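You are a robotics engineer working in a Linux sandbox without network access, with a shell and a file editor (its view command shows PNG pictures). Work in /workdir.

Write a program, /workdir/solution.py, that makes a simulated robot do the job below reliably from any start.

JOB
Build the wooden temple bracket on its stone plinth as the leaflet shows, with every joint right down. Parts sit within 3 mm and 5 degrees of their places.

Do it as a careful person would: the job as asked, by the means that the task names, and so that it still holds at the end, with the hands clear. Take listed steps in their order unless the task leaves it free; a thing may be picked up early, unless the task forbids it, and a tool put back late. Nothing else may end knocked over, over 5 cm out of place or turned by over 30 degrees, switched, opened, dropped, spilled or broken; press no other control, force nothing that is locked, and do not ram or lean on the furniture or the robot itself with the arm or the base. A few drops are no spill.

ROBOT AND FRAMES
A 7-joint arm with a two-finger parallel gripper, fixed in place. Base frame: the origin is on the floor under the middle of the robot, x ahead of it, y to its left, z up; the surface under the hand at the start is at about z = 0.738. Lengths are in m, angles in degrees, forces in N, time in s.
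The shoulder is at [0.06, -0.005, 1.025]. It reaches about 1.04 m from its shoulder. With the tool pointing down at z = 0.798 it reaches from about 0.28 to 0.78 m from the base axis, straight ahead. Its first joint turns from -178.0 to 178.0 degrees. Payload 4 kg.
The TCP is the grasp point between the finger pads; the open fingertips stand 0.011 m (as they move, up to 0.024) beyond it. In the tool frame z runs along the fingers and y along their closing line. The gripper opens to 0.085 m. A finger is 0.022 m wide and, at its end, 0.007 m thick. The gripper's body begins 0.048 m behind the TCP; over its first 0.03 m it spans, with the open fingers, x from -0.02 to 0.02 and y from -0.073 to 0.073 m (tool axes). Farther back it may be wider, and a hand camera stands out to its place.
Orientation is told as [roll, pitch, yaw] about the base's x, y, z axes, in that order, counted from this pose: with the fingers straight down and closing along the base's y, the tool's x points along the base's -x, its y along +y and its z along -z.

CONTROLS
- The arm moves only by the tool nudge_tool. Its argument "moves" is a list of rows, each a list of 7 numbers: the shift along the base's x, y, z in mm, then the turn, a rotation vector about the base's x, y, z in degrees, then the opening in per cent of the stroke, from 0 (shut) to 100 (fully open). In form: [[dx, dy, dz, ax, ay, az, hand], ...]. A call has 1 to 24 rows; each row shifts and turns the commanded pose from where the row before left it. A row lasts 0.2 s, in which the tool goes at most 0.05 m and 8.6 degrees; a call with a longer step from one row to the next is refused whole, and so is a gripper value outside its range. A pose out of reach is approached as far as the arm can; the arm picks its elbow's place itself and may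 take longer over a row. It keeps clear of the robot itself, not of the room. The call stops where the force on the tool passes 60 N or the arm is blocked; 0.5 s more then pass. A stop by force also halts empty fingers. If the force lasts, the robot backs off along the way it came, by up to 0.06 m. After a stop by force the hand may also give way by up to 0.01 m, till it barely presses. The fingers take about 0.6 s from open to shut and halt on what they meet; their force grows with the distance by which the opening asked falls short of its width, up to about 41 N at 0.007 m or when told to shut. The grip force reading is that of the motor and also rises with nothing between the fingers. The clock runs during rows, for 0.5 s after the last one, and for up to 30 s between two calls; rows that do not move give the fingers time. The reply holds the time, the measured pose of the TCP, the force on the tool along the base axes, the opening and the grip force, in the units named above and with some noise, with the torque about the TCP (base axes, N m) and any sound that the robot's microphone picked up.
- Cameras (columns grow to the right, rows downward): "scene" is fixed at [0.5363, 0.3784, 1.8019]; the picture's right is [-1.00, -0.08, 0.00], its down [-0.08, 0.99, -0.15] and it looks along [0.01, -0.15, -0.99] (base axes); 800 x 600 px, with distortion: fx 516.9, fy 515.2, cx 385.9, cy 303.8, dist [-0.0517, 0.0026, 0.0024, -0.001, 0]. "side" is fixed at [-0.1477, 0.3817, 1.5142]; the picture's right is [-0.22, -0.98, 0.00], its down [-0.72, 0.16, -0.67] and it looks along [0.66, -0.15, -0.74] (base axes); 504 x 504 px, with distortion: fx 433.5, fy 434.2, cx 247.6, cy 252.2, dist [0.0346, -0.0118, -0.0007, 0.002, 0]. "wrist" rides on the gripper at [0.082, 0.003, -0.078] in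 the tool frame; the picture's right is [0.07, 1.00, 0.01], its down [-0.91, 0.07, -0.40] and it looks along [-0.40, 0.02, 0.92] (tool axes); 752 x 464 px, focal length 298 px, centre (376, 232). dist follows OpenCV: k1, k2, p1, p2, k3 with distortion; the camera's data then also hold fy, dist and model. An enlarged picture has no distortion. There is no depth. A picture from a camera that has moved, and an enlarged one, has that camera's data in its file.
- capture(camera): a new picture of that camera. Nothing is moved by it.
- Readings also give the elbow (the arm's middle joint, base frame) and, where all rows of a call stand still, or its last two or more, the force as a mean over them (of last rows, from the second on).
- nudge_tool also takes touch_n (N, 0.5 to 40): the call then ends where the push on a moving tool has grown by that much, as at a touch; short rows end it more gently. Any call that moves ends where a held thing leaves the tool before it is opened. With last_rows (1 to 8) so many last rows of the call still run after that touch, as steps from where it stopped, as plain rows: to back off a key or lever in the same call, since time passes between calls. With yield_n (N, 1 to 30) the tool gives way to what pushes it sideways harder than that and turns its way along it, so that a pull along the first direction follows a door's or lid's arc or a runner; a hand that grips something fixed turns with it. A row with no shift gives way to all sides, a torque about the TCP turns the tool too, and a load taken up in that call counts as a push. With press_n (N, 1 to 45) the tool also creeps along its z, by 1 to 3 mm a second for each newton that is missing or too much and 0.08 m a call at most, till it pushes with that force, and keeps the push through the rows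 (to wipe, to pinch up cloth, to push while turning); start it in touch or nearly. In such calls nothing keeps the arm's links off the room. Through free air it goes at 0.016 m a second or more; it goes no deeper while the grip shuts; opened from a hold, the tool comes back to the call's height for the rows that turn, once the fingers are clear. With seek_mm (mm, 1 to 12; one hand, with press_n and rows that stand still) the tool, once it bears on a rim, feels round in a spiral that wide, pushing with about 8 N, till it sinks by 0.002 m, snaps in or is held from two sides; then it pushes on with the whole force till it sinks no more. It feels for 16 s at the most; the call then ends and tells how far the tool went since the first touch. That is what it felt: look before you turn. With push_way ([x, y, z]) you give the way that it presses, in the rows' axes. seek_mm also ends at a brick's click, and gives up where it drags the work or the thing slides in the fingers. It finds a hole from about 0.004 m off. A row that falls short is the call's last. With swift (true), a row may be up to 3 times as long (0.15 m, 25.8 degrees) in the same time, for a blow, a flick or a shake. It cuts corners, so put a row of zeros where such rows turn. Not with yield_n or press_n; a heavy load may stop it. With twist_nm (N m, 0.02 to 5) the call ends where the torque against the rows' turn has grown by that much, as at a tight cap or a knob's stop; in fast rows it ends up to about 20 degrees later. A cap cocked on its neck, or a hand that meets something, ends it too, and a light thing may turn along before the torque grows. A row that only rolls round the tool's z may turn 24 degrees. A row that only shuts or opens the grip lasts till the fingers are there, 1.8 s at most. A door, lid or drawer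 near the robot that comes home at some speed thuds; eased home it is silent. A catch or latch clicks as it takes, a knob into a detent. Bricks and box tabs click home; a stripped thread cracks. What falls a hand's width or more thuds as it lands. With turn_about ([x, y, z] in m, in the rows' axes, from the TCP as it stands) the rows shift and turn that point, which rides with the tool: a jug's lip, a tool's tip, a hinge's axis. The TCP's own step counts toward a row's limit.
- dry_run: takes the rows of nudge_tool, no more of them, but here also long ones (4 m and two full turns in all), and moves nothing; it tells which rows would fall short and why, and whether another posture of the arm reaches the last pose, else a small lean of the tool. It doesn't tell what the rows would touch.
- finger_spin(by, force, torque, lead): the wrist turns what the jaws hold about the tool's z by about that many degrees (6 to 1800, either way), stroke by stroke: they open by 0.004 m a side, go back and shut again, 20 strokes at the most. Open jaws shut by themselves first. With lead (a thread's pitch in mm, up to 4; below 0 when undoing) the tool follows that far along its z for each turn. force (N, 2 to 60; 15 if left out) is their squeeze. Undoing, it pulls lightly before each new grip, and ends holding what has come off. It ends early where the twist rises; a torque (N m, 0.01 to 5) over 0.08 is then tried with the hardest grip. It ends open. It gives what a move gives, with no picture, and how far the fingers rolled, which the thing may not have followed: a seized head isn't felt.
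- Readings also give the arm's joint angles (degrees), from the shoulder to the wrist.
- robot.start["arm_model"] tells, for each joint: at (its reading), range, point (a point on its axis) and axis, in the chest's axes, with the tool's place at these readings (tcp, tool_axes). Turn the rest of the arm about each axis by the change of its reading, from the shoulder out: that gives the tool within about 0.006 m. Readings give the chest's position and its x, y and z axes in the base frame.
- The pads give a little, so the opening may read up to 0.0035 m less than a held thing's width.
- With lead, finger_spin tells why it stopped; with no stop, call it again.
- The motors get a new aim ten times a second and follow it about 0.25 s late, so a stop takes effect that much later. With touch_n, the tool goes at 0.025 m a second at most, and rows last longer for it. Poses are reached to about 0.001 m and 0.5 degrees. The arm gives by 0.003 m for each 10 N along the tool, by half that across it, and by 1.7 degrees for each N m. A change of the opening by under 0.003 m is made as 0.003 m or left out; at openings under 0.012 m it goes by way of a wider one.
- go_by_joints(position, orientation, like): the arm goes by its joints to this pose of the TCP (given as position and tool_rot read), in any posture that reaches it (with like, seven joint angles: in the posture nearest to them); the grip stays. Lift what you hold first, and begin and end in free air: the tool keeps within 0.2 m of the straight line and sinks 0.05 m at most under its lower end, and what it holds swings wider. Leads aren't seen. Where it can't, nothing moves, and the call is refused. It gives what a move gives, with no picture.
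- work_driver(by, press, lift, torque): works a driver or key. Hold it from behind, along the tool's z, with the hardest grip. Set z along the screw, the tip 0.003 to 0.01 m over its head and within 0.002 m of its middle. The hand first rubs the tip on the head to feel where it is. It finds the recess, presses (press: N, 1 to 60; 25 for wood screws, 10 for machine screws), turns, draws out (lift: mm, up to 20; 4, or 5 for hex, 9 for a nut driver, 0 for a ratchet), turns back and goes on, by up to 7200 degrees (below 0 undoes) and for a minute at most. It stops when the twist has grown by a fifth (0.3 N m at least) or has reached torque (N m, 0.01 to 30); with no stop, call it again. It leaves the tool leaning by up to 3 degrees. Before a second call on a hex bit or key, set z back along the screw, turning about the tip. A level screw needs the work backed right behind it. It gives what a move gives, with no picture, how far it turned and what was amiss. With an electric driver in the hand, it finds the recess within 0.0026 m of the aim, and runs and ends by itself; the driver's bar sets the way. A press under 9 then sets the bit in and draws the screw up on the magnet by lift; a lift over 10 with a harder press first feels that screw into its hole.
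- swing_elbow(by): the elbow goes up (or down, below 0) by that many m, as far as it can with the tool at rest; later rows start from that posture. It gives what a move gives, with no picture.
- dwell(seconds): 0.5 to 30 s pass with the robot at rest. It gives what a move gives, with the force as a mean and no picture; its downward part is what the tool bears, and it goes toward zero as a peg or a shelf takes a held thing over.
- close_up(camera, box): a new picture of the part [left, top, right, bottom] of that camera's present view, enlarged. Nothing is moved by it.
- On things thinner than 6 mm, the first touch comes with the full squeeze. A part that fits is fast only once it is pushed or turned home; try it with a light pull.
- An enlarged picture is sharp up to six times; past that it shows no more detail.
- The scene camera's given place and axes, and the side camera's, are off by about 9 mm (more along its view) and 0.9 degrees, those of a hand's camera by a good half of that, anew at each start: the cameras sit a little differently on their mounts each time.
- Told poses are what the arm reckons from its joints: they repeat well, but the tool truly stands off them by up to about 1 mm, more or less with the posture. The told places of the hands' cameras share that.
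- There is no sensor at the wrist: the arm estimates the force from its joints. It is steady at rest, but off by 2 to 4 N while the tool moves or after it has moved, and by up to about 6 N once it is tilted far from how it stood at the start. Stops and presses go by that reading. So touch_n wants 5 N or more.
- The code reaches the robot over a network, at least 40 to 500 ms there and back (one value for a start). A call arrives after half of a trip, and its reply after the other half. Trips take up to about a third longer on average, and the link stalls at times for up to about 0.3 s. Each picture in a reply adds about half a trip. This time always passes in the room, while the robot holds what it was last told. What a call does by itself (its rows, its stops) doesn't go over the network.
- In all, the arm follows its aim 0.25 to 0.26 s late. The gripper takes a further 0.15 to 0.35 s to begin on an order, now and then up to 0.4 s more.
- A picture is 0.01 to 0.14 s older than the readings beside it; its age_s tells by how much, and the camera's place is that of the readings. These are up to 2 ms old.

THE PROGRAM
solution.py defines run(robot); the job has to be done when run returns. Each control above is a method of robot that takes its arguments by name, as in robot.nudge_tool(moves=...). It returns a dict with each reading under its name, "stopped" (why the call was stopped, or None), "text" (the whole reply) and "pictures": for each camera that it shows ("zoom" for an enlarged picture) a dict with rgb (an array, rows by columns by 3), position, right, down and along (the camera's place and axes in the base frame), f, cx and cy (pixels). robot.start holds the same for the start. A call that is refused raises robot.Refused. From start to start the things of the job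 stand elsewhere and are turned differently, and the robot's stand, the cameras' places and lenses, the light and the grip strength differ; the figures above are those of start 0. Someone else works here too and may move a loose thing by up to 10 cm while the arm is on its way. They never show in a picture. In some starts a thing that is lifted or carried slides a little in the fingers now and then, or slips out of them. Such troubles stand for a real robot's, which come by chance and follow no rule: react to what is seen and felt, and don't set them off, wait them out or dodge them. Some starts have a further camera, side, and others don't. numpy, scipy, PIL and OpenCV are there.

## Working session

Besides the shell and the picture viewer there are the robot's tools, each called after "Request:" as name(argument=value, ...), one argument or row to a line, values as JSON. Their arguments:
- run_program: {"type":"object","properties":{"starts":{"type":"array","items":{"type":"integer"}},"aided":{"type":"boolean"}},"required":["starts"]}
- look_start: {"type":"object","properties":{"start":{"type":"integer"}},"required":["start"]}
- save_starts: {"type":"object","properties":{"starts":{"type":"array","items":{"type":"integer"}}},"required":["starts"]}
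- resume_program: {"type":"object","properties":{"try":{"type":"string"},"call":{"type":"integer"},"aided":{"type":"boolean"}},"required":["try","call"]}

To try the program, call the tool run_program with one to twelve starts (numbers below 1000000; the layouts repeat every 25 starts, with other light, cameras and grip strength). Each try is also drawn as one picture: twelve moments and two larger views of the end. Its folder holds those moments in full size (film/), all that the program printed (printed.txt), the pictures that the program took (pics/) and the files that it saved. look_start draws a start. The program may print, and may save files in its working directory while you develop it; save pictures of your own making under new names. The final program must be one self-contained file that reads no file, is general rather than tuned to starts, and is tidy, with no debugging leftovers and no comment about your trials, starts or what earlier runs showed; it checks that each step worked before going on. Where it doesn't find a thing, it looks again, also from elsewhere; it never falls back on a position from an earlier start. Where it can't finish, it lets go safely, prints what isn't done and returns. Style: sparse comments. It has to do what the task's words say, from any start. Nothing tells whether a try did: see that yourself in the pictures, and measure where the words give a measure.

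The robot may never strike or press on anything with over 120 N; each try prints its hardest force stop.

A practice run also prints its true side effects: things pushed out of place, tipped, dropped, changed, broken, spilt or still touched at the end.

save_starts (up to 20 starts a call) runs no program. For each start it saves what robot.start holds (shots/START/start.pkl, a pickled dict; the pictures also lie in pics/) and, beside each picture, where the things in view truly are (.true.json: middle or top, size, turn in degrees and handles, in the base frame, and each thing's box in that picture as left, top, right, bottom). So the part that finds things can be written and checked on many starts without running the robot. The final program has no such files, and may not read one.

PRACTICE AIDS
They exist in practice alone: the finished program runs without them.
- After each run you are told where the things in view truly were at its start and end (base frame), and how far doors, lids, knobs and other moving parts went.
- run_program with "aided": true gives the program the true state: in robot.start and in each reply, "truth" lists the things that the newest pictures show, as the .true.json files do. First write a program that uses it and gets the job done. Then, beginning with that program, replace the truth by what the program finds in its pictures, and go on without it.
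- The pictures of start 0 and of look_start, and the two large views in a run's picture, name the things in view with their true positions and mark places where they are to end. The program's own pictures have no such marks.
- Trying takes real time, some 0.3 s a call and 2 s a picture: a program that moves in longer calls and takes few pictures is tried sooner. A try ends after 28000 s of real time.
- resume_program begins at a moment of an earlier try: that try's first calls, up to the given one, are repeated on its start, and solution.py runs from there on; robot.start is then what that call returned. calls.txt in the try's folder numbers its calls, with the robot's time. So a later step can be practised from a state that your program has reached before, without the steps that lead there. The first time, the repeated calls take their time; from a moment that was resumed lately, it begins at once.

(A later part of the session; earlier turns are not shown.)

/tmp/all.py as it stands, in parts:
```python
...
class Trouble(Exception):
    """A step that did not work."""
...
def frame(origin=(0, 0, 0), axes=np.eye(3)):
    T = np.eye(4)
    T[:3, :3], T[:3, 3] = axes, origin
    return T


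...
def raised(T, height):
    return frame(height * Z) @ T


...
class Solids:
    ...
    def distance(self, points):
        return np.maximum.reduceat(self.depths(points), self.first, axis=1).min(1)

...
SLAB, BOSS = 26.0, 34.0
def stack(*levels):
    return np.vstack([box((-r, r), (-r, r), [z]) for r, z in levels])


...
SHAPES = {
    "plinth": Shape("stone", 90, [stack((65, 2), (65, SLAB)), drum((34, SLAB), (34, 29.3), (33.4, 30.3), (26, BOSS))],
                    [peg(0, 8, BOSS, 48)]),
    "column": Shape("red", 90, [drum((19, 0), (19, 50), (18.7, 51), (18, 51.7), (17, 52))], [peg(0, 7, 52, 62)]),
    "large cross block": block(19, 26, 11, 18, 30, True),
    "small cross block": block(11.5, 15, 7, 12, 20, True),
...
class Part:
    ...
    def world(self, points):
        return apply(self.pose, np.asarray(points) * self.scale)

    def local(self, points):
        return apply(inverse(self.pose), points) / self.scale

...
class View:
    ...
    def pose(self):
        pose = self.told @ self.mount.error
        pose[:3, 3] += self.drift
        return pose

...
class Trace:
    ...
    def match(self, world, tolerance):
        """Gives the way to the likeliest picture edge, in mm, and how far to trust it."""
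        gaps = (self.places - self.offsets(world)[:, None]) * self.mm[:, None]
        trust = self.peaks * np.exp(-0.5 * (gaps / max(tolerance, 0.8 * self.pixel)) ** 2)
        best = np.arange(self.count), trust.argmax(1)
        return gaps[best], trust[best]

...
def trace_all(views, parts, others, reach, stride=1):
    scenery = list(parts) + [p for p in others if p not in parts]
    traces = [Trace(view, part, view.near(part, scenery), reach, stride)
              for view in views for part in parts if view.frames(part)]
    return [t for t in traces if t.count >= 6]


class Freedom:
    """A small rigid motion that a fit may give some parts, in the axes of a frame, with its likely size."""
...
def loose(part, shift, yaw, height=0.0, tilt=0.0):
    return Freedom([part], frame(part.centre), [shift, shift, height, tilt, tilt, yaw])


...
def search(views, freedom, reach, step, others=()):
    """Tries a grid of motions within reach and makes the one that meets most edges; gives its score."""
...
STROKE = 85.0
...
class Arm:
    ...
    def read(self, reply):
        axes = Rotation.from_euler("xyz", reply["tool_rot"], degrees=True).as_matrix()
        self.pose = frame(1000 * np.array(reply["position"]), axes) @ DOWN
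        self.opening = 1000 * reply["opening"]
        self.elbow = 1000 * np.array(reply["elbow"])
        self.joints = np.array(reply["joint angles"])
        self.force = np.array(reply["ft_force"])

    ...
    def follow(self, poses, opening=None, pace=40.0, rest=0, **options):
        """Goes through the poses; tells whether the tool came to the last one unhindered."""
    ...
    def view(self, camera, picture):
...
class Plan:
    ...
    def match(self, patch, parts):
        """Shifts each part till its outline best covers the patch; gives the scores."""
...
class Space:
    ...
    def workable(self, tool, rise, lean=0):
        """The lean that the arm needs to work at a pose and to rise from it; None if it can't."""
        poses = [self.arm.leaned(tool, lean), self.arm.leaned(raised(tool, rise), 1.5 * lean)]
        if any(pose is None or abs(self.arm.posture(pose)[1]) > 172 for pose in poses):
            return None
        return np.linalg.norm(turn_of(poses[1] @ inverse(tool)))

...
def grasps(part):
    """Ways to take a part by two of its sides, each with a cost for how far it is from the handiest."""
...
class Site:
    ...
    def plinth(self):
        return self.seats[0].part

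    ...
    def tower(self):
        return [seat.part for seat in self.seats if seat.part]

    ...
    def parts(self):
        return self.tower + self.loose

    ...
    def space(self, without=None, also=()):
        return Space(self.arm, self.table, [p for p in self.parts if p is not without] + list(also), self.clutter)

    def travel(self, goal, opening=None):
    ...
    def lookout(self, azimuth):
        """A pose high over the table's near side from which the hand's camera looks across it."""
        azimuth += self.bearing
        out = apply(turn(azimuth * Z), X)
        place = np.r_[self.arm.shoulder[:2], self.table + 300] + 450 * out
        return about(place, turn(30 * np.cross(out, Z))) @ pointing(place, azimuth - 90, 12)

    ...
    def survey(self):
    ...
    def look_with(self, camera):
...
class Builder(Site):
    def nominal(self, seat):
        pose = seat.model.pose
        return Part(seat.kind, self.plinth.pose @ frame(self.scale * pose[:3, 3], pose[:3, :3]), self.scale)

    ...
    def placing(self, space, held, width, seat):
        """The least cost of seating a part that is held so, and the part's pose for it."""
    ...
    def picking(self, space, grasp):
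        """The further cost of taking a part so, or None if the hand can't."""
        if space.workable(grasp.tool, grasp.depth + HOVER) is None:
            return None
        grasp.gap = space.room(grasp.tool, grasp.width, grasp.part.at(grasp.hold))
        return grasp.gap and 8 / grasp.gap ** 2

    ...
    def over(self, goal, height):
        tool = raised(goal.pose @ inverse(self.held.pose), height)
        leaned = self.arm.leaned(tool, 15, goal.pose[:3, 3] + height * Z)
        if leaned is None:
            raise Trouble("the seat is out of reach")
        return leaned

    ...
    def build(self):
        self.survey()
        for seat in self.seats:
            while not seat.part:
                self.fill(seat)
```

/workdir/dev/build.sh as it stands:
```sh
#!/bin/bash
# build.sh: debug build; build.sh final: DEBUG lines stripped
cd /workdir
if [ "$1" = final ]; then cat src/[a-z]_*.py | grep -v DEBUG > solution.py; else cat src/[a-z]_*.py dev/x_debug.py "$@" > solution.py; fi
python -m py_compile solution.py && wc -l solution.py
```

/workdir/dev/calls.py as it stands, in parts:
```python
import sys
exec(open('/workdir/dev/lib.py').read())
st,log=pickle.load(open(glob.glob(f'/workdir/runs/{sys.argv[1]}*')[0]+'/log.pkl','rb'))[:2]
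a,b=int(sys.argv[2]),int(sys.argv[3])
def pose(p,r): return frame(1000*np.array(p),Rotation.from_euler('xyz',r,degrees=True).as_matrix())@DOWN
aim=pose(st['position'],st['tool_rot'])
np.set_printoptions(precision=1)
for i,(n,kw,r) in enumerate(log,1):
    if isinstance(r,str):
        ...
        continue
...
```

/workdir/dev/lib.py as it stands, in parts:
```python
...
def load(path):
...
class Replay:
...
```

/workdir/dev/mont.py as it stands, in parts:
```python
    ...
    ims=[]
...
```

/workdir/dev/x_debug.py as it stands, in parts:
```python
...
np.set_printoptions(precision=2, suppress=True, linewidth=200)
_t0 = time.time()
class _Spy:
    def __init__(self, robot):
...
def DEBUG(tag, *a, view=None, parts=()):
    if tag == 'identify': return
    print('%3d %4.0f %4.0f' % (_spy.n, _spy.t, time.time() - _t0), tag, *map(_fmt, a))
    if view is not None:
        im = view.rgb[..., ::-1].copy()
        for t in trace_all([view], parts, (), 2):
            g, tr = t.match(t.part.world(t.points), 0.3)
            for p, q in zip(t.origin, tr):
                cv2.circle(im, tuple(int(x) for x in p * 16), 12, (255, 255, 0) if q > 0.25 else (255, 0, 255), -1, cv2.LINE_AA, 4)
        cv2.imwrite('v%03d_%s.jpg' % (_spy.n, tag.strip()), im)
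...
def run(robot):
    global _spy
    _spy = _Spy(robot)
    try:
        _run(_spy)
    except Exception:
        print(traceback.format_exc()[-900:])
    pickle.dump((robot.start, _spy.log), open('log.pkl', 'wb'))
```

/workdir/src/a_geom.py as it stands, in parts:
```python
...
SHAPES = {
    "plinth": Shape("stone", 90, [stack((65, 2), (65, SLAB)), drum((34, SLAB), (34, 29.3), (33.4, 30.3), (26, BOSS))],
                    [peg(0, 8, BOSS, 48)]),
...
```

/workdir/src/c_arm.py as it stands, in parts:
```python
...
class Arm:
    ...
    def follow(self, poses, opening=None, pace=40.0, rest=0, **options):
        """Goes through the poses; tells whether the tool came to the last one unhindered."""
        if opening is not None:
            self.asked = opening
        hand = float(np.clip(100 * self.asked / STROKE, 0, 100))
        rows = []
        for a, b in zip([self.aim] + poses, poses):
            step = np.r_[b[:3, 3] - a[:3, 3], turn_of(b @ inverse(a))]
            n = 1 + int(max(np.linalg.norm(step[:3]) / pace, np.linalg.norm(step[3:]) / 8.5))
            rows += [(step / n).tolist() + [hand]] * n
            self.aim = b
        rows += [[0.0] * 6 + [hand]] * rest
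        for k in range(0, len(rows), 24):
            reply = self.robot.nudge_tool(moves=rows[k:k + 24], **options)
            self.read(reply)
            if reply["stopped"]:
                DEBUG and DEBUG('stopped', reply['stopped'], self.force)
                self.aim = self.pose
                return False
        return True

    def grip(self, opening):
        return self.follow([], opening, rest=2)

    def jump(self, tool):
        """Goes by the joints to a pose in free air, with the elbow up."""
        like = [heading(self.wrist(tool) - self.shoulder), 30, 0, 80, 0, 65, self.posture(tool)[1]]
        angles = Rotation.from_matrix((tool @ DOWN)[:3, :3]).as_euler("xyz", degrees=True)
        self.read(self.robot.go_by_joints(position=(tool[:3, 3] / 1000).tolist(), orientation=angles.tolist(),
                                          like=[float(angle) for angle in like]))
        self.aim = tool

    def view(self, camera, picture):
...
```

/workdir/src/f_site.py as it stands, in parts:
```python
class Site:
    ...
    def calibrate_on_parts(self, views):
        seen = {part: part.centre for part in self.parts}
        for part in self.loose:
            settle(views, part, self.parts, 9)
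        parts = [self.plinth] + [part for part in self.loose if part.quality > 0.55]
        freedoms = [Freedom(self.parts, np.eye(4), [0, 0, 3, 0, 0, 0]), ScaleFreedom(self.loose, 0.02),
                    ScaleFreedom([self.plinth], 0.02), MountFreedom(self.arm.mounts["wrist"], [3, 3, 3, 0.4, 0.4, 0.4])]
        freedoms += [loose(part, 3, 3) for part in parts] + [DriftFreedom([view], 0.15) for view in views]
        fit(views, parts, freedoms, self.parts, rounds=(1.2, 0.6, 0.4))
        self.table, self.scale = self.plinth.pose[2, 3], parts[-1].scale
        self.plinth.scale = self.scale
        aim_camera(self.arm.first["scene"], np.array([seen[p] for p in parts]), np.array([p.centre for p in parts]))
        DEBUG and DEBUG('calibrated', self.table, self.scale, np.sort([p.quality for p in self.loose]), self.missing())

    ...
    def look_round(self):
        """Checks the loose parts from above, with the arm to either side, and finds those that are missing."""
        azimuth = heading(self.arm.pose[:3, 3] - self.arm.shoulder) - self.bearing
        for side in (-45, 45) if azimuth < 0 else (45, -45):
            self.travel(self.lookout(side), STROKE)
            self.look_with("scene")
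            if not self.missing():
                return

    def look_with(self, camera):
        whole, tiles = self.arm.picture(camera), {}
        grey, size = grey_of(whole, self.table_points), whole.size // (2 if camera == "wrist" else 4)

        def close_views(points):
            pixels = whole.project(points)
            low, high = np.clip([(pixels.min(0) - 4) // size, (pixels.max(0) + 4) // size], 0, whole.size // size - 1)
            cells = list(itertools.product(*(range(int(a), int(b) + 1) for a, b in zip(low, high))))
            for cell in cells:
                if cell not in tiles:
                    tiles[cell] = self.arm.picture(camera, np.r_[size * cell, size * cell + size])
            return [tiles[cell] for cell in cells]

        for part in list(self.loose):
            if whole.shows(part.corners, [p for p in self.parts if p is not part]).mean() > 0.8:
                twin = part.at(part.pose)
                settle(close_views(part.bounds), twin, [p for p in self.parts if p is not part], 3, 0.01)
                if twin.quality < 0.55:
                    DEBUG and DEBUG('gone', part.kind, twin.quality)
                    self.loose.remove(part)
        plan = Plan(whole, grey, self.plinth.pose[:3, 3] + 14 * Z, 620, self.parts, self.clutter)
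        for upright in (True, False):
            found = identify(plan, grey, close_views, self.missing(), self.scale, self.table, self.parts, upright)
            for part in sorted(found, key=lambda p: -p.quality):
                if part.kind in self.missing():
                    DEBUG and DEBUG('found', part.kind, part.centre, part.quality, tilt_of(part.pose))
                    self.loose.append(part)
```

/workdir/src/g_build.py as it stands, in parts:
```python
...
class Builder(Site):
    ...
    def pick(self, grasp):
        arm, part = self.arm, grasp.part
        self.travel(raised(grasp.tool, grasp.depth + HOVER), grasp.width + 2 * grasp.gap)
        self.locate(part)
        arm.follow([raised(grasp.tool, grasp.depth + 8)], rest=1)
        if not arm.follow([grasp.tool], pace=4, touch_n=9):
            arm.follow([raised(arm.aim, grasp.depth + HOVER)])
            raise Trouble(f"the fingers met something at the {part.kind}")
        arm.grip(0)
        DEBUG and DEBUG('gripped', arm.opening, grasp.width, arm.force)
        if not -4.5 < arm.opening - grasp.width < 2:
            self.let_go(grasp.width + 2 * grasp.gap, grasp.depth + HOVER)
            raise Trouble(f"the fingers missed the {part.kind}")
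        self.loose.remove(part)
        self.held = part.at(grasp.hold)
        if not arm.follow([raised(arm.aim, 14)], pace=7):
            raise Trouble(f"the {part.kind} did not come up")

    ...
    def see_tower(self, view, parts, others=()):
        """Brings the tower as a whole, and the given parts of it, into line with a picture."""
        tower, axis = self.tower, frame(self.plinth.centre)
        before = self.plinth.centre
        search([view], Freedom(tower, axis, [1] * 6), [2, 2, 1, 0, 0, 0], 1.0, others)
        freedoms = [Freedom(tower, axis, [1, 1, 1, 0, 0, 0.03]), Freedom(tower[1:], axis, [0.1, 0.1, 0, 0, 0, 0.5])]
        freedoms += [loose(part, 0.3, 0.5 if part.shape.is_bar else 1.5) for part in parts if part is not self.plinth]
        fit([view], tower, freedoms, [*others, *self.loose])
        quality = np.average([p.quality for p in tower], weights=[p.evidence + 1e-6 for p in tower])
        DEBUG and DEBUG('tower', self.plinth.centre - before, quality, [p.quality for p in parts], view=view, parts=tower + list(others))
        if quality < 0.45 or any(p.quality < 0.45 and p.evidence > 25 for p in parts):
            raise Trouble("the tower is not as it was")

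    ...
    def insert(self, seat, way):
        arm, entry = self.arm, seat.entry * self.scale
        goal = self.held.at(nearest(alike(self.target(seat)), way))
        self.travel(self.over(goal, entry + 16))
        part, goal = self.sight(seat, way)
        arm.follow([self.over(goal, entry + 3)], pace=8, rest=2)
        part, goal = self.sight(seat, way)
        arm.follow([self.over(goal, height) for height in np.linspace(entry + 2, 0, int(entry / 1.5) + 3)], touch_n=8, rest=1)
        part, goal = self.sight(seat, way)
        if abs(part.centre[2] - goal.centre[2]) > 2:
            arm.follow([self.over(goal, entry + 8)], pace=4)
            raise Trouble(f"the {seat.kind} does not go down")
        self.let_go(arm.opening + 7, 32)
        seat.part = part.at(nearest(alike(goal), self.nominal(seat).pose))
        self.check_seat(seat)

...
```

```bash
cd /workdir && python dev/calls.py 012 1 35 | cut -c1-95; python dev/calls.py 009 23 85 | cut -c1-95
```

```text
1 nudge 1 t 0.8 [ 427.8  145.1 1048.2] err [ 0.2 -0.5  0.2] [ 0.  -0.1 -0.1] F [0.2, 1.2, -0.1]
2 go_by 0 t 4.3 [ 398.9 -299.  1037.6] err [-0.1  0.3 -0.4] [ 0.1  0.1 -0.2] F [0.0, 0.1, -0.7]
3 nudge 3 t 5.5 [ 398.9 -299.  1037.6] err [-0.1  0.3 -0.4] [ 0.1  0.1 -0.1] F [0.0, 0.0, -0.7]
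5 nudge 4 t 6.9 [ 445.1 -235.4 1037.9] err [ 0.2  0.3 -0.1] [0.1 0.1 0.1] F [-1.2, 0.4, 0.2] o 
7 nudge 4 t 8.3 [ 478.9 -164.9 1037.8] err [-0.1  0.2 -0.2] [0.2 0.1 0.2] F [0.2, -0.3, 0.3] o 
9 nudge 4 t 9.8 [ 500.6  -89.6 1037.8] err [ 0.2 -0.  -0.2] [-0.1  0.3 -0.3] F [0.2, -0.8, -0.1
11 nudge 4 t 11.2 [ 508.3  -11.6 1037.7] err [-0.1 -0.1 -0.3] [0.  0.2 0.1] F [-0.5, 0.1, -1.0]
13 nudge 4 t 12.7 [ 502.6   66.7 1038.3] err [-0.   0.   0.3] [-0.1 -0.1 -0.3] F [0.9, -0.2, 0.
15 nudge 4 t 14.1 [ 483.2  142.9 1037.9] err [-0.2  0.2 -0.1] [-0.  -0.1  0. ] F [1.4, 0.8, 1.2
17 nudge 4 t 15.5 [ 451.4  214.4 1038.1] err [0.2 0.1 0.1] [-0.  -0.1 -0.1] F [1.8, 1.3, -0.3] 
19 nudge 4 t 17.0 [ 406.8  278.8 1037.8] err [-0.4 -0.4 -0.2] [ 0.1 -0.   0.1] F [1.7, 0.8, -0.
21 nudge 4 t 18.4 [ 352.3  335.3 1038.1] err [-0.2 -0.1  0.1] [0.1 0.1 0. ] F [1.6, 0.8, -0.1] 
23 nudge 4 t 19.9 [ 288.6  380.8 1037.9] err [-0.3 -0.5 -0.1] [0.1 0.1 0. ] F [1.6, 2.2, 0.4] o
25 nudge 23 t 30.5 [574.1  53.7 959.9] err [ 0.  -1.6  0.6] [-0.  -0.   0.1] F [1.2, 1.4, 0.9] 
27 nudge 8 t 32.8 [555.5  72.1 888.7] err [-0.  -1.4  0.8] [-0.   0.  -0.1] F [1.0, 1.3, -0.9] 
29 nudge 12 t 35.8 [584.3  75.3 899.8] err [-0.4 -1.2  0.8] [-0.  -0.1  0. ] F [0.9, 0.2, 0.1] 
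31 nudge 12 t 38.9 [545.   19.  965.4] err [-0.2 -1.3  1.1] [-0.2 -0.   0.1] F [1.1, 1.4, -0.2]
33 nudge 10 t 41.6 [567.2  45.8 892.3] err [-0.  -0.8  0.6] [ 0.1 -0.2  0.1] F [0.4, 0.9, 0.1] 
35 nudge 13 t 44.9 [588.1  22.7 900. ] err [ 0.5 -0.7  1. ] [ 0.2 -0.1 -0.1] F [1.3, 1.5, 0.9] 
23 nudge 4 t 19.8 [ 288.9  381.1 1038.1] err [ 0.  -0.2  0.1] [-0.2 -0.   0.1] F [2.1, 2.1, 0.5
25 nudge 23 t 30.4 [573.4  54.1 957.7] err [-1.1 -0.9 -0.4] [-0.  -0.  -0.2] F [1.0, 1.7, 0.6] 
27 nudge 8 t 32.7 [555.7  72.2 886.5] err [-0.3 -1.  -0.2] [-0.1  0.1  0.1] F [1.3, 1.2, -1.1] 
29 nudge 12 t 35.7 [584.5  75.4 898.1] err [-0.7 -0.9  0.3] [ 0.1 -0.  -0.1] F [1.2, 0.2, 0.2] 
31 nudge 12 t 38.8 [545.3  18.7 963.5] err [-0.3 -1.4  0.4] [-0.   0.2 -0. ] F [1.1, 1.0, -0.5]
33 nudge 10 t 41.5 [567.5  46.1 891. ] err [-0.2 -0.3  0.5] [-0.1 -0.1  0. ] F [0.8, 1.0, 0.0] 
35 nudge 13 t 44.7 [588.   22.2 897.8] err [-0. -1.  0.] [-0.  -0.2  0.1] F [0.9, 1.8, 1.0] o 0
37 nudge 10 t 47.4 [569.9  22.4 966.4] err [ 0.6 -1.6  0.2] [ 0.1 -0.   0. ] F [0.8, 1.3, 0.7] 
39 nudge 10 t 50.1 [552.1  29.4 887. ] err [ 0.2 -1.   0.3] [-0.1 -0.1 -0.1] F [1.4, 0.9, -1.0]
41 nudge 24 t 57.9 [ 441.3 -226.  1013.2] err [-1.1 -1.8  0.3] [ 0.2 -0.1 -0.1] F [0.6, 1.0, -0
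42 nudge 7 t 60.5 [ 422.2 -269.8 1035.5] err [-1.1 -1.3  0.7] [-0.1 -0.2 -0. ] F [0.6, -1.0, -0
44 nudge 5 t 62.3 [ 422.3 -269.8 1035.5] err [-1.  -1.3  0.7] [-0.1 -0.2 -0. ] F [0.6, -1.0, -0
58 nudge 24 t 74.4 [ 335.5  265.6 1035. ] err [-1.2 -1.1  0.2] [-0.  -0.1 -0.1] F [1.7, 1.1, 1.
59 nudge 7 t 76.4 [ 320.4  358.4 1034.4] err [-1.3 -1.3 -0.4] [ 0.2 -0.1 -0.1] F [1.4, 1.4, 1.5
72 nudge 24 t 88.1 [657.9 -10.8 852. ] err [-0.9  0.3  1.7] [ 0.  -0.1  0.1] F [1.4, 1.7, 0.7] 
73 nudge 5 t 89.7 [687.3 -43.4 836. ] err [-0.8 -0.1  1.7] [ 0.  -0.1  0.1] F [1.9, 1.9, 1.3] o
75 nudge 2 t 91.5 [688.1 -42.6 819.4] err [-0.3  0.4  0.8] [ 0.1 -0.2  0.3] F [1.3, 2.3, 1.3] o
76 nudge 8 t 93.6 [687.2 -43.5 787.4] err [-1.2 -0.5  0.5] [ 0.1 -0.   0.3] F [1.7, 1.9, 0.5] o
77 nudge 2 t 95.5 [687.7 -43.5 787.5] err [-0.7 -0.5  0.6] [ 0.1 -0.  -0. ] F [1.6, 2.1, 0.4] o
78 nudge 3 t 96.6 [688.  -43.5 802. ] err [-0.4 -0.5  1.1] [ 0.1 -0.2 -0. ] F [0.9, 2.2, -1.0] 
79 nudge 24 t 102.2 [578.1  52.4 849.6] err [ 0.4 -0.9 -0.3] [0.2 0.1 0.2] F [0.9, 1.8, -0.4] o
81 nudge 4 t 103.7 [577.6  53.1 836.5] err [ 0.5 -0.4  0.2] [0.1 0.3 0.2] F [1.5, 1.5, -0.3] o 
83 nudge 15 t 107.3 [577.6  53.4 821.1] err [ 0.9 -0.1  5.4] [ 0.1 -0.1  0.2] F [1.8, 2.6, 0.1]
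85 nudge 6 t 109.1 [577.1  52.9 842.1] err [ 0.1 -0.6  0.7] [ 0.  -0.   0.2] F [0.7, 1.0, -0.8]
```

```bash
cd /workdir && cat > dev/ed.py <<'E'
import glob
def rep(a,b,n=1):
    hits=[f for f in sorted(glob.glob('/workdir/src/*.py')) if a in open(f).read()]
    assert len(hits)==1,(hits,a)
    s=open(hits[0]).read(); assert s.count(a)==n,(s.count(a),a)
    open(hits[0],'w').write(s.replace(a,b))
def redef(name,new):
    """replace a def (any indent) by name"""
    import re
    hits=[]
    for f in sorted(glob.glob('/workdir/src/*.py')):
        L=open(f).read().split('\n')
        for i,l in enumerate(L):
            if re.match(r'\s*(def|class) '+name+r'[(:]',l): hits.append((f,L,i))
    assert len(hits)==1,(name,len(hits))
    f,L,i=hits[0]; ind=len(L[i])-len(L[i].lstrip()); j=i+1
    while j<len(L) and (not L[j].strip() or len(L[j])-len(L[j].lstrip())>ind): j+=1
    while not L[j-1].strip(): j-=1
    if not new:
        while j<len(L)-1 and not L[j].strip(): j+=1
    open(f,'w').write('\n'.join(L[:i]+(new.strip('\n').split('\n') if new else [])+L[j:]))
E
cd dev && python - <<'E'
from ed import *
rep('''                self.aim = self.pose
                return False
        return True
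''','''                self.aim = self.pose
                return False
        # The commanded pose creeps on long ways, so the reckoning leans on the reading.
        share = min(1.0, 0.3 + np.abs(rows)[:, :6].sum() / 150)
        self.aim = frame(share * (self.pose - self.aim)[:3, 3]) @ self.aim
        return True

    def home_in(self, tool, tolerance, pace=8.0):
        """Goes to a pose near by, and corrects what is left till the reading is within the tolerance."""
        for _ in range(4):
            if not self.follow([tool], pace=pace, rest=1):
                raise Trouble("the hand was stopped on its way")
            if np.linalg.norm((self.pose - tool)[:3, 3] * (1, 1, 0.5)) < tolerance:
                return
''')
rep("arm.follow([raised(grasp.tool, grasp.depth + 8)], rest=1)","arm.home_in(raised(grasp.tool, grasp.depth + 8), 0.8)")
rep("arm.follow([self.over(goal, entry + 3)], pace=8, rest=2)","arm.home_in(self.over(goal, entry + 3), 0.6)")
rep('''        for side in (-45, 45) if azimuth < 0 else (45, -45):
            self.travel(self.lookout(side), STROKE)
            self.look_with("scene")
''','''        side = np.copysign(45, azimuth)
        for side, attitudes in ((side, [True]), (-side, [True, False]), (side, [False])):
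            self.travel(self.lookout(side), STROKE)
            self.look_with("scene", attitudes)
''')
rep("def look_with(self, camera):","def look_with(self, camera, attitudes):")
rep("for upright in (True, False):","for upright in attitudes:")
E
cd ..; python - <<'E'
s=open('/workdir/dev/x_debug.py').read()
s=s.replace("    pickle.dump((robot.start","    print('.'*3000)\n    print('\\n'.join(_summary[-14:]))\n    pickle.dump((robot.start")
s=s.replace("        print(traceback.format_exc()[-900:])","        print(traceback.format_exc()); _summary.append(traceback.format_exc()[-300:])")
s=s.replace("    print('%3d %4.0f %4.0f' % (_spy.n, _spy.t, time.time() - _t0), tag, *map(_fmt, a))\n","    line = ' '.join(['%3d %4.0f %4.0f' % (_spy.n, _spy.t, time.time() - _t0), tag, *map(_fmt, a)]); print(line)\n    if tag in ('TROUBLE', 'END'): _summary.append(line)\n")
s=s.replace("_t0 = time.time()\n","_t0 = time.time(); _summary = []\n")
s=s.replace("print('.'*3000)","print(' '*3000)")
open('/workdir/dev/x_debug.py','w').write(s)
E
dev/build.sh
```

```text
1641 solution.py
```

Request:
run_program(
  starts=[1],
)

```text
start 1: the program ran to its end; ended at 136 s after 109 calls; force stops 0; side effects: wj head is still touched; picture: runs/013_start1/film.png
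truly, at the start (base frame, m): stone plinth middle [0.581, 0.052, 0.758], turned -119.0 degrees; round column middle [0.686, -0.039, 0.765], turned 119.0 degrees; large cross block middle [0.387, -0.221, 0.749], turned -133.0 degrees; short blue arm middle [0.424, 0.153, 0.749], turned 112.0 degrees; short green arm middle [0.453, 0.269, 0.749], turned 110.0 degrees; grooved block middle [0.513, -0.097, 0.744], turned 104.0 degrees; grooved block middle [0.422, -0.323, 0.744], turned 147.0 degrees; grooved block middle [0.575, -0.11, 0.744], turned -149.0 degrees; grooved block middle [0.706, 0.012, 0.744], turned 41.0 degrees; small cross block middle [0.381, -0.072, 0.744], turned 36.0 degrees; long blue arm middle [0.608, 0.182, 0.749], turned -5.0 degrees; long green arm middle [0.589, 0.262, 0.749], turned -12.0 degrees; grooved block middle [0.618, -0.268, 0.744], turned 119.0 degrees; grooved block middle [0.712, 0.102, 0.744], turned -156.0 degrees; grooved block middle [0.621, -0.153, 0.744], turned -67.0 degrees; grooved block middle [0.53, -0.2, 0.744], turned -39.0 degrees
truly, at the end (base frame, m): stone plinth middle [0.581, 0.052, 0.758], turned -119.0 degrees; round column middle [0.581, 0.051, 0.799], turned -29.0 degrees; large cross block middle [0.582, 0.052, 0.848], turned -29.0 degrees; short blue arm middle [0.424, 0.153, 0.749], turned 112.0 degrees; short green arm middle [0.453, 0.269, 0.749], turned 110.0 degrees; grooved block middle [0.513, -0.097, 0.744], turned 104.0 degrees; grooved block middle [0.422, -0.323, 0.744], turned 147.0 degrees; grooved block middle [0.575, -0.11, 0.744], turned -149.0 degrees; grooved block middle [0.706, 0.012, 0.744], turned 41.0 degrees; small cross block middle [0.381, -0.072, 0.744], turned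 36.0 degrees; long blue arm middle [0.608, 0.182, 0.749], turned -5.0 degrees; long green arm middle [0.589, 0.262, 0.749], turned -12.0 degrees; grooved block middle [0.618, -0.268, 0.744], turned 119.0 degrees; grooved block middle [0.712, 0.102, 0.744], turned -156.0 degrees; grooved block middle [0.621, -0.153, 0.744], turned -67.0 degrees; grooved block middle [0.53, -0.2, 0.744], turned -39.0 degrees
                                                                                                                                                                                                                                                                                                                                                                                                                                                                                                                                                                                                                                                                                                                                                                                                                                                                                                                                                                                                                                                                                                                                                                                                                                                                                                                                                                                                                                                                                                                                                                                                                                                                                                                                                                                                                                                                                                                                                                                                                                                                     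                                                                                                                                                                                                                 
n build
    self.fill(seat)
    ~~~~~~~~~^^^^^^
  File "solution.py", line 1578, in fill
    self.insert(seat, way)
    ~~~~~~~~~~~^^^^^^^^^^^
  File "solution.py", line 1556, in insert
    raise Trouble(f"the {seat.kind} does not go down")
<run_path>.Trouble: the large cross block does not go down
```

```bash
cd /workdir && grep -v found runs/013_start1/printed.txt | cut -c1-150 | head -48
```

```text
 40   50   42 plinth 13 0.66 0.43
 72   75   83 calibrated 734.27 0.98 [0.67 0.69 0.72 0.72 0.74 0.75 0.75 0.77 0.8  0.8  0.83 0.83 0.85 0.88 0.89 0.9  0.91 0.91 0.95] Counter()
 72   75   83 plaque [0. 0. 1. 0.]
 72   75   83 === plan column 0.28 (7 23.64 15.00 [-9.37  0.   51.81])
 75   88   88 locate column [0.55 0.44 0.44] 0.99
 78   93   91 gripped 37.50 37.43 [1.8 2.3 1.3]
 81  100   98 held [ 0.07  0.07 -0.48] [-0.09 -0.17 -0.25] (0.98)
 81  100   98 tower [-0.66 -0.22 -1.23] 0.82 (0.82)
 81  100   98   sight [ 0.82  0.17 32.85] [ 0.07 -0.08  0.05] F [1.5 0.3 0.2]
 86  104  102 held [ 0.02  0.05 -0.02] [-0.07  0.01  0.02] (0.99)
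 86  104  102 tower [-0.18  0.12 -0.09] 0.79 (0.79)
 86  104  102   sight [-0.03  0.55 17.22] [ 0.09 -0.16  0.07] F [0.5 0.6 0.6]
 88  107  106 held [ 0.   -0.   -0.04] [-0.   -0.04 -0.03] (0.99)
 88  107  106 tower [-0.06  0.19  0.39] 0.80 (0.80)
 88  107  106   sight [-0.21  0.6   1.8 ] [0.2  0.1  0.13] F [2.8 3.2 2.2]
 91  110  108 tower [1.   0.1  1.41] 0.78 (0.97 0.54)
 91  110  108 SEATED column [ 0.34 -0.26  0.25] [-0.05 -0.11  0.22] 0.97
 91  110  108 === plan large cross block 0.28 (7 21.67 15.00 [-4.28 -0.   30.6 ])
 94  115  111 locate large cross block [-0.23  0.72  0.36] 0.91
 98  121  115 gripped 51.30 51.22 [0.6 1.8 1.1]
101  127  123 held [-0.41  0.04 -0.37] [ 0.   -0.17  0.02] (0.94)
101  127  123 tower [-0.68 -0.36 -1.7 ] 0.90 (1.00)
101  127  123   sight [ 1.35 -0.37 29.47] [ 0.1  -0.29 -0.22] F [ 0.1  1.6 -0.4]
106  131  128 held [ 0.04  0.01 -0.04] [0.02 0.06 0.  ] (0.94)
106  131  128 tower [-0.21 -0.11 -0.04] 0.87 (1.00)
106  131  128   sight [-0.44 -0.2  13.2 ] [-0.04  0.25  0.26] F [ 0.9  1.3 -0.6]
108  134  132 held [-0.04 -0.01  0.03] [ 0.   -0.09  0.01] (0.94)
108  134  132 tower [ 0.54  0.6  -1.59] 0.87 (0.91)
108  134  132   sight [-0.34  0.38  3.53] [-0.01  0.13  0.24] F [-0.1  0.5  4.4]
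Traceback (most recent call last):
  File "solution.py", line 1636, in run
    _run(_spy)
    ~~~~^^^^^^
  File "solution.py", line 1594, in run
    Builder(Arm(robot)).build()
    ~~~~~~~~~~~~~~~~~~~~~~~~~^^
  File "solution.py", line 1590, in build
    self.fill(seat)
    ~~~~~~~~~^^^^^^
  File "solution.py", line 1578, in fill
    self.insert(seat, way)
    ~~~~~~~~~~~^^^^^^^^^^^
  File "solution.py", line 1556, in insert
    raise Trouble(f"the {seat.kind} does not go down")
<run_path>.Trouble: the large cross block does not go down

                                                                                                                                                      
n build
```

```bash
cd /workdir/dev && python - <<'E'
from ed import *
rep("search([view], Freedom(tower, axis, [1] * 6), [2, 2, 1, 0, 0, 0], 1.0, others)","search([view], Freedom(tower, axis, [1] * 6), [2, 2, 0, 0, 0, 0], 0.7, others)")
rep("Freedom(tower, axis, [1, 1, 1, 0, 0, 0.03]), Freedom(tower[1:], axis, [0.1, 0.1, 0, 0, 0, 0.5])]","Freedom(tower, axis, [1, 1, 0, 0, 0, 0.03]), Freedom(tower[1:], axis, [0.3, 0.3, 0, 0, 0, 0.5])]")
rep("self.table, self.scale = self.plinth.pose[2, 3], parts[-1].scale\n        self.plinth.scale = self.scale","self.table, self.scale = self.plinth.pose[2, 3], parts[-1].scale * 1.0025\n        for part in self.parts:\n            part.scale = self.scale")
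rep("stack((65, 2), (65, SLAB))","stack((64.7, 2), (64.7, SLAB))")
E
cd ..; sed -i "s/print(' '\*3000)/print('\\\\n'*3000)/" dev/x_debug.py; dev/build.sh
```

```text
1642 solution.py
```

Request:
run_program(
  starts=[1],
)

```text
start 1: the program ran to its end; ended at 318 s after 238 calls; force stops 0; side effects: none; picture: runs/014_start1/film.png
truly, at the start (base frame, m): stone plinth middle [0.581, 0.052, 0.758], turned -119.0 degrees; round column middle [0.686, -0.039, 0.765], turned 119.0 degrees; large cross block middle [0.387, -0.221, 0.749], turned -133.0 degrees; short blue arm middle [0.424, 0.153, 0.749], turned 112.0 degrees; short green arm middle [0.453, 0.269, 0.749], turned 110.0 degrees; grooved block middle [0.513, -0.097, 0.744], turned 104.0 degrees; grooved block middle [0.422, -0.323, 0.744], turned 147.0 degrees; grooved block middle [0.575, -0.11, 0.744], turned -149.0 degrees; grooved block middle [0.706, 0.012, 0.744], turned 41.0 degrees; small cross block middle [0.381, -0.072, 0.744], turned 36.0 degrees; long blue arm middle [0.608, 0.182, 0.749], turned -5.0 degrees; long green arm middle [0.589, 0.262, 0.749], turned -12.0 degrees; grooved block middle [0.618, -0.268, 0.744], turned 119.0 degrees; grooved block middle [0.712, 0.102, 0.744], turned -156.0 degrees; grooved block middle [0.621, -0.153, 0.744], turned -67.0 degrees; grooved block middle [0.53, -0.2, 0.744], turned -39.0 degrees
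truly, at the end (base frame, m): stone plinth middle [0.581, 0.052, 0.758], turned -119.0 degrees; round column middle [0.582, 0.051, 0.799], turned -29.0 degrees; large cross block middle [0.582, 0.051, 0.834], turned -29.0 degrees; short blue arm middle [0.582, 0.051, 0.852], turned -119.0 degrees; short green arm middle [0.582, 0.051, 0.852], turned 151.0 degrees; grooved block middle [0.545, 0.071, 0.871], turned 150.0 degrees; grooved block middle [0.422, -0.323, 0.744], turned 147.0 degrees; grooved block middle [0.62, 0.03, 0.871], turned -30.0 degrees; grooved block middle [0.562, 0.014, 0.871], turned 61.0 degrees; small cross block middle [0.583, 0.051, 0.871], turned -119.0 degrees; long blue arm middle [0.582, 0.05, 0.887], turned 61.0 degrees; long green arm middle [0.589, 0.262, 0.749], turned -12.0 degrees; grooved block middle [0.618, -0.268, 0.744], turned 119.0 degrees; grooved block middle [0.603, 0.088, 0.871], turned -120.0 degrees; grooved block middle [0.621, -0.153, 0.744], turned -67.0 degrees; grooved block middle [0.53, -0.2, 0.744], turned -39.0 degrees




















































































































































































































































































































































































































































































































































































































































































































































































































































































































































































































































































































































































































































































































































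


































































































































































































































































































































































































































































































































































































































































































































































































































































































































der(Arm(robot)).build()
    ~~~~~~~~~~~~~~~~~~~~~~~~~^^
  File "solution.py", line 1591, in build
    self.fill(seat)
    ~~~~~~~~~^^^^^^
  File "solution.py", line 1583, in fill
    raise Trouble(f"the hand can't get at the {seat.kind}")
<run_path>.Trouble: the hand can't get at the long green arm
```

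```bash
cd /workdir && grep -v -e found -e '^$' runs/014_start1/printed.txt | grep -v -e ' held ' -e ' tower ' | cut -c1-120 | head -120
```

```text
 40   50   42 plinth 13 0.65 0.43
 71   74   82 calibrated 734.26 0.99 [0.67 0.68 0.71 0.73 0.74 0.75 0.76 0.77 0.79 0.8  0.82 0.83 0.85 0.87 0.89 0.9  0.
 71   74   82 plaque [0. 0. 1. 0.]
 71   74   82 === plan column 0.28 (7 23.70 15.00 [-9.39  0.   51.87])
 74   87   87 locate column [0.67 0.31 0.11] 1.00
 77   92   90 gripped 37.50 37.52 [1.5 1.9 1.3]
 80   99   97   sight [-0.46  1.3  29.31] [ 0.13 -0.25  0.06] F [ 1.6  1.  -0.8]
 83  101   99   sight [ 0.25  0.03 17.01] [ 0.1  -0.21  0.21] F [ 0.2  1.4 -1.2]
 85  104  103   sight [0.2  0.29 0.45] [-0.15 -0.13  0.44] F [-0.1  2.2 -0.6]
 88  108  105 SEATED column [0.32 0.17 0.21] [-0.01 -0.11  0.2 ] 0.96
 88  108  105 === plan large cross block 0.28 (7 21.72 15.00 [-4.28  0.   30.6 ])
 91  112  108 locate large cross block [-0.06  0.85 -0.17] 0.92
 94  118  111 gripped 51.30 51.35 [1.6 1.7 0.9]
 97  123  118   sight [ 0.89  0.75 27.42] [0.15 0.06 0.01] F [-0.5  0.6 -0.3]
 99  125  120   sight [ 0.16  1.25 12.61] [ 0.22  0.21 -0.01] F [-0.4  1.1 -0.1]
101  127  124   sight [-0.39  0.22  0.1 ] [ 0.19  0.17 -0.01] F [-0.8  2.2  2.6]
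104  131  127 SEATED large cross block [ 0.22  0.43 -0.  ] [ 0.14 -0.32  0.04] 0.94
104  131  127 === plan short blue arm 0.31 (7 9.87 15.00 [16.12  0.   45.95])
106  134  129 locate short blue arm [-0.34  0.21  0.12] 0.92
109  138  132 gripped 17.90 17.77 [ 0.   0.2 -0.1]
112  145  139   sight [ 2.11  1.16 28.82] [ 0.05 -0.04 -0.01] F [1.3 1.3 0.1]
114  146  140   sight [-0.27  0.13 14.86] [ 0.02  0.   -0.03] F [1.9 0.8 0.6]
116  149  144   sight [-0.28  0.26  0.44] [ 0.03 -0.06  0.02] F [2.2 0.8 0.1]
119  152  146 SEATED short blue arm [-0.63  0.98 -0.17] [-0.31 -0.07  0.08] 0.97
119  152  146 === plan short green arm 0.28 (7 9.87 15.00 [16.12 -0.   45.95])
122  158  150 locate short green arm [-0.58  0.07  0.07] 0.97
125  162  152 gripped 17.70 17.77 [ 0.9  1.3 -1. ]
128  168  157   sight [-0.84  0.74 40.15] [-0.   -0.38 -0.12] F [ 0.1 -0.1 -0.6]
130  169  159   sight [ 0.21  0.5  26.81] [-0.05  0.09 -0.15] F [ 0.5 -0.2  0. ]
132  174  164   sight [-0.17 -0.01  0.22] [-0.04  0.16 -0.16] F [ 1.1  1.1 -0.4]
135  176  167 SEATED short green arm [0.67 0.02 0.04] [-0.58 -0.11 -0.04] 0.97
135  176  167 === plan small cross block 0.27 (7 15.80 15.00 [-3.26  0.   29.81])
138  183  171 locate small cross block [0.26 0.7  0.11] 0.96
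143  190  175 gripped 29.70 29.62 [1.5 2.3 1.3]
147  198  186   sight [ 0.1   0.14 22.82] [-0.17 -0.04  0.06] F [ 0.7  0.  -0.1]
149  199  188   sight [ 0.37 -0.18  8.77] [-0.25 -0.07  0.  ] F [1.1 0.3 0.3]
151  201  192   sight [ 0.41 -0.08 -0.12] [-0.31 -0.06 -0.03] F [0.4 0.7 1.5]
154  204  195 SEATED small cross block [0.63 1.68 0.44] [ 0.17 -0.28  0.03] 0.93
154  204  195 === plan grooved block 2.03 (7 10.86 15.00 [-4.54 -0.   34.58])
158  212  200 locate grooved block [0.64 0.29 0.12] 0.98
161  216  202 gripped 29.70 29.62 [2.2 1.5 0.4]
164  220  209   sight [-0.37  1.3  23.23] [ 0.08  0.01 -0.01] F [0.8 2.3 0.9]
166  222  211   sight [ 0.18 -0.39  8.8 ] [ 0.19 -0.   -0.04] F [0.8 2.1 1. ]
168  224  216   sight [-1.17 -0.85  1.67] [ 0.25  0.23 -0.07] F [-0.1  0.5  4.2]
171  228  220 SEATED grooved block [0.38 0.49 0.45] [-0.03  0.17 -0.11] 0.92
171  228  220 === plan grooved block 0.29 (7 14.81 15.00 [-3.51  0.   30.77])
174  233  224 locate grooved block [ 0.51 -0.03 -0.01] 0.95
177  238  227 gripped 29.70 29.62 [-0.2  0.5  0.9]
180  242  233   sight [ 0.52  0.04 20.58] [-0.01 -0.24 -0.15] F [1.7 1.8 0. ]
183  245  236   sight [-0.67 -0.29  9.42] [-0.05 -0.22 -0.12] F [1.9 0.8 0.7]
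185  247  240   sight [-0.22 -0.29  0.54] [ 0.   -0.26 -0.13] F [0.9 0.8 0.7]
188  250  243 SEATED grooved block [0.26 1.14 0.37] [ 0.36  0.28 -0.21] 0.94
188  250  243 === plan grooved block 0.27 (7 14.81 15.00 [-3.51  0.   30.77])
192  258  248 locate grooved block [-0.14  0.73  0.05] 0.94
196  264  252 gripped 29.70 29.62 [2.5 1.4 1. ]
199  270  260   sight [-1.37  0.36 23.52] [ 0.01  0.18 -0.3 ] F [0.9 0.6 0.4]
201  272  262   sight [0.31 0.75 8.24] [ 0.06  0.06 -0.32] F [0.8 1.2 0.6]
203  274  266   sight [-0.28  0.16  0.26] [ 0.06 -0.01 -0.3 ] F [0.4 1.3 1.7]
206  277  269 SEATED grooved block [1.18 0.24 0.57] [-0.92 -0.03 -0.22] 0.96
206  277  269 === plan grooved block 0.28 (7 14.81 15.00 [-3.51  0.   30.77])
209  281  271 locate grooved block [-0.44  0.59 -0.07] 0.96
212  286  274 gripped 29.70 29.62 [ 1.9  0.7 -0.2]
215  290  279   sight [-0.35  1.14 21.89] [ 0.15  0.11 -0.16] F [ 0.6  0.2 -0.1]
217  292  281   sight [-0.37  0.17  8.82] [ 0.19  0.12 -0.1 ] F [0.4 0.5 0.2]
219  294  284   sight [-0.16  0.48  0.59] [ 0.17 -0.07 -0.11] F [ 0.   1.1 -0.8]
222  297  286 SEATED grooved block [ 0.56 -0.17 -0.04] [-0.19 -0.07 -0.07] 0.97
222  297  286 === plan long blue arm 0.31 (7 12.84 15.00 [16.89 -0.   43.09])
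224  300  288 locate long blue arm [-0.26 -0.21 -0.17] 0.95
227  305  291 gripped 17.90 17.77 [0.7 1.3 1.3]
230  310  296   sight [ 0.38  0.11 23.72] [ 0.03 -0.44 -0.09] F [ 1.1  1.5 -0.1]
233  312  298   sight [-0.63  0.31 12.21] [-0.17  0.38 -0.12] F [ 0.7  1.5 -0.2]
235  314  302   sight [ 0.72  0.25 -0.21] [-0.12 -0.1  -0.11] F [ 0.5  2.  -1. ]
238  318  304 SEATED long blue arm [-0.08  1.31 -0.1 ] [-0.07 -0.06 -0.06] 0.95
238  318  306 === plan long green arm inf None
Traceback (most recent call last):
  File "solution.py", line 1637, in run
    _run(_spy)
    ~~~~^^^^^^
  File "solution.py", line 1595, in run
    Builder(Arm(robot)).build()
    ~~~~~~~~~~~~~~~~~~~~~~~~~^^
  File "solution.py", line 1591, in build
    self.fill(seat)
    ~~~~~~~~~^^^^^^
  File "solution.py", line 1583, in fill
    raise Trouble(f"the hand can't get at the {seat.kind}")
<run_path>.Trouble: the hand can't get at the long green arm
der(Arm(robot)).build()
    ~~~~~~~~~~~~~~~~~~~~~~~~~^^
  File "solution.py", line 1591, in build
    self.fill(seat)
    ~~~~~~~~~^^^^^^
  File "solution.py", line 1583, in fill
    raise Trouble(f"the hand can't get at the {seat.kind}")
<run_path>.Trouble: the hand can't get at the long green arm
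```

```bash
cd /workdir && cat > dev/x_state.py <<'E'


import pickle, time, traceback, io
class _P(pickle.Pickler):
    def persistent_id(self, o):
        if isinstance(o, Shape): return ('shape', [k for k, v in SHAPES.items() if v is o][0])
        if isinstance(o, type) and globals().get(o.__name__) is o and o.__module__ == Part.__module__: return ('class', o.__name__)
        if isinstance(o, View): return ('none', 0)
        if isinstance(o, Arm): return ('none', 0)
class _U(pickle.Unpickler):
    def persistent_load(self, p):
        return SHAPES[p[1]] if p[0] == 'shape' else globals()[p[1]] if p[0] == 'class' else None
def dump_state(b):
    f = io.BytesIO(); a = b.arm
    _P(f).dump((b.__dict__, {k: v for k, v in a.__dict__.items() if k not in ('robot', 'first', 'mounts')}, {k: m.error for k, m in a.mounts.items()}))
    return f.getvalue()
def load_state(folder, call, robot=None):
    start, log, states = pickle.load(open(folder + '/log.pkl', 'rb'))
    class Fake: pass
    fake = Fake(); fake.start = start
    b = Builder(Arm(fake)); b.arm.robot = robot
    call = max(k for k in states if k <= call)
    d, a, m = _U(io.BytesIO(states[call])).load()
    b.__dict__.update(d); b.arm.__dict__.update(a)
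    for k in m: b.arm.mounts[k].error = m[k]
    b.call = call
    return b
E
cat > dev/x_debug.py <<'E'
np.set_printoptions(precision=2, suppress=True, linewidth=200)
_t0 = time.time(); _summary = []; _states = {}; RESUME = None
class _Spy:
    def __init__(self, robot):
        self.robot, self.start, self.Refused, self.n, self.log, self.truth, self.t = robot, robot.start, robot.Refused, 0, [], None, 0
    def __getattr__(self, name):
        def call(**kw):
            self.n += 1
            try:
                r = getattr(self.robot, name)(**kw)
            except self.Refused as e:
                self.log.append((name, kw, str(e))); DEBUG('REFUSED', str(e)); raise
            self.log.append((name, kw, {k: ({c: {a: b for a, b in p.items() if a != 'rgb'} for c, p in v.items()} if k == 'pictures' else v) for k, v in r.items()}))
            self.truth = r.get('truth') or self.truth; self.t = r.get('time_s', self.t)
            for line in r['text'].splitlines():
                if any(w in line for w in ('sound', 'reach', 'heard', 'short')): DEBUG('!!', line)
            return r
        return call
def _fmt(a):
    if isinstance(a, (float, np.floating)): return '%.2f' % a
    if isinstance(a, (list, tuple)): return '(' + ' '.join(map(_fmt, a)) + ')'
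    return str(a)
def DEBUG(tag, *a, view=None, parts=()):
    if tag == 'identify': return
    if tag == 'state':
        _states[_spy.n] = dump_state(a[0]); return
    line = ' '.join(['%3d %4.0f %4.0f' % (_spy.n, _spy.t, time.time() - _t0), tag, *map(_fmt, a)])
    open('debug.txt', 'a').write(line + '\n')
    if tag in ('TROUBLE', 'END'): _summary.append(line[:170])
    if view is not None:
        im = view.rgb[..., ::-1].copy()
        for t in trace_all([view], parts, (), 2):
            g, tr = t.match(t.part.world(t.points), 0.3)
            for p, q in zip(t.origin, tr):
                cv2.circle(im, tuple(int(x) for x in p * 16), 12, (255, 255, 0) if q > 0.25 else (255, 0, 255), -1, cv2.LINE_AA, 4)
        cv2.imwrite('v%03d_%s.jpg' % (_spy.n, tag.strip()), im)
_run = run
def run(robot):
    global _spy
    _spy = _Spy(robot)
    try:
        if RESUME:
            folder, call = RESUME
            _spy.start, log, _ = pickle.load(open(folder + '/log.pkl', 'rb'))
            _spy.log, _spy.n = log[:call], call
            b = load_state(folder, call, _spy); assert b.call == call
            b.build()
        else:
            _run(_spy)
    except Exception:
        DEBUG('CRASH', traceback.format_exc()); _summary.append(traceback.format_exc()[-200:])
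    print('\n'.join(_summary[:3] + _summary[3:][-4:]))
    pickle.dump((_spy.start, _spy.log, _states), open('log.pkl', 'wb'))
E
sed -i 's#dev/x_debug.py#dev/x_state.py dev/x_debug.py#' dev/build.sh
cat >> dev/lib.py <<'E'
exec(open('/workdir/dev/x_state.py').read())
def folder(tag):
    r,_,s=str(tag).partition(':'); return sorted(glob.glob(f'/workdir/runs/{int(r):03d}_start{s or "*"}'))[0]
def state(tag,call):
    d=folder(tag); R=Replay(d); b=load_state(d,call,R); R.n=b.call
    files=list(R.files); later=sum(len(r.get('pictures',{})) for _,_,r in R.log[b.call:] if not isinstance(r,str))
    R.files=iter(files[len(files)-later:]); return b
E
cat > /tmp/t.py <<'E'
exec(open('/workdir/dev/lib.py').read())
R=Replay('014_start1'); B=Builder(Arm(R)); B.survey()
for s in B.seats[1:11]:
    s.part=B.nominal(s); B.loose.remove(min([p for p in B.loose if p.kind==s.kind],key=lambda p:np.linalg.norm(p.centre-B.plinth.centre)))
seat=B.seats[11]; part=[p for p in B.loose if p.kind==seat.kind][0]
sp=B.space(part)
d=part.shape.distance(part.local(B.clutter)); print(B.clutter[d<60]-B.table*Z,d[d<60])
for g in sorted(grasps(part),key=lambda g:g.cost)[:8]:
    print(g.cost,sp.workable(g.tool,30),B.picking(sp,g),B.placing(sp,g.hold,g.width,seat) is not None)
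E
python /tmp/t.py
```

```text
[[529.3  281.53  39.77]] [16.27]
0.07840000000000001 0.0 None True
0.07840000000000001 0.0 None True
0.1024 0.0 None True
0.1024 0.0 None True
0.47840000000000005 0.0 None True
0.47840000000000005 0.0 None True
0.5024000000000001 0.0 None True
0.5024000000000001 0.0 None True
```

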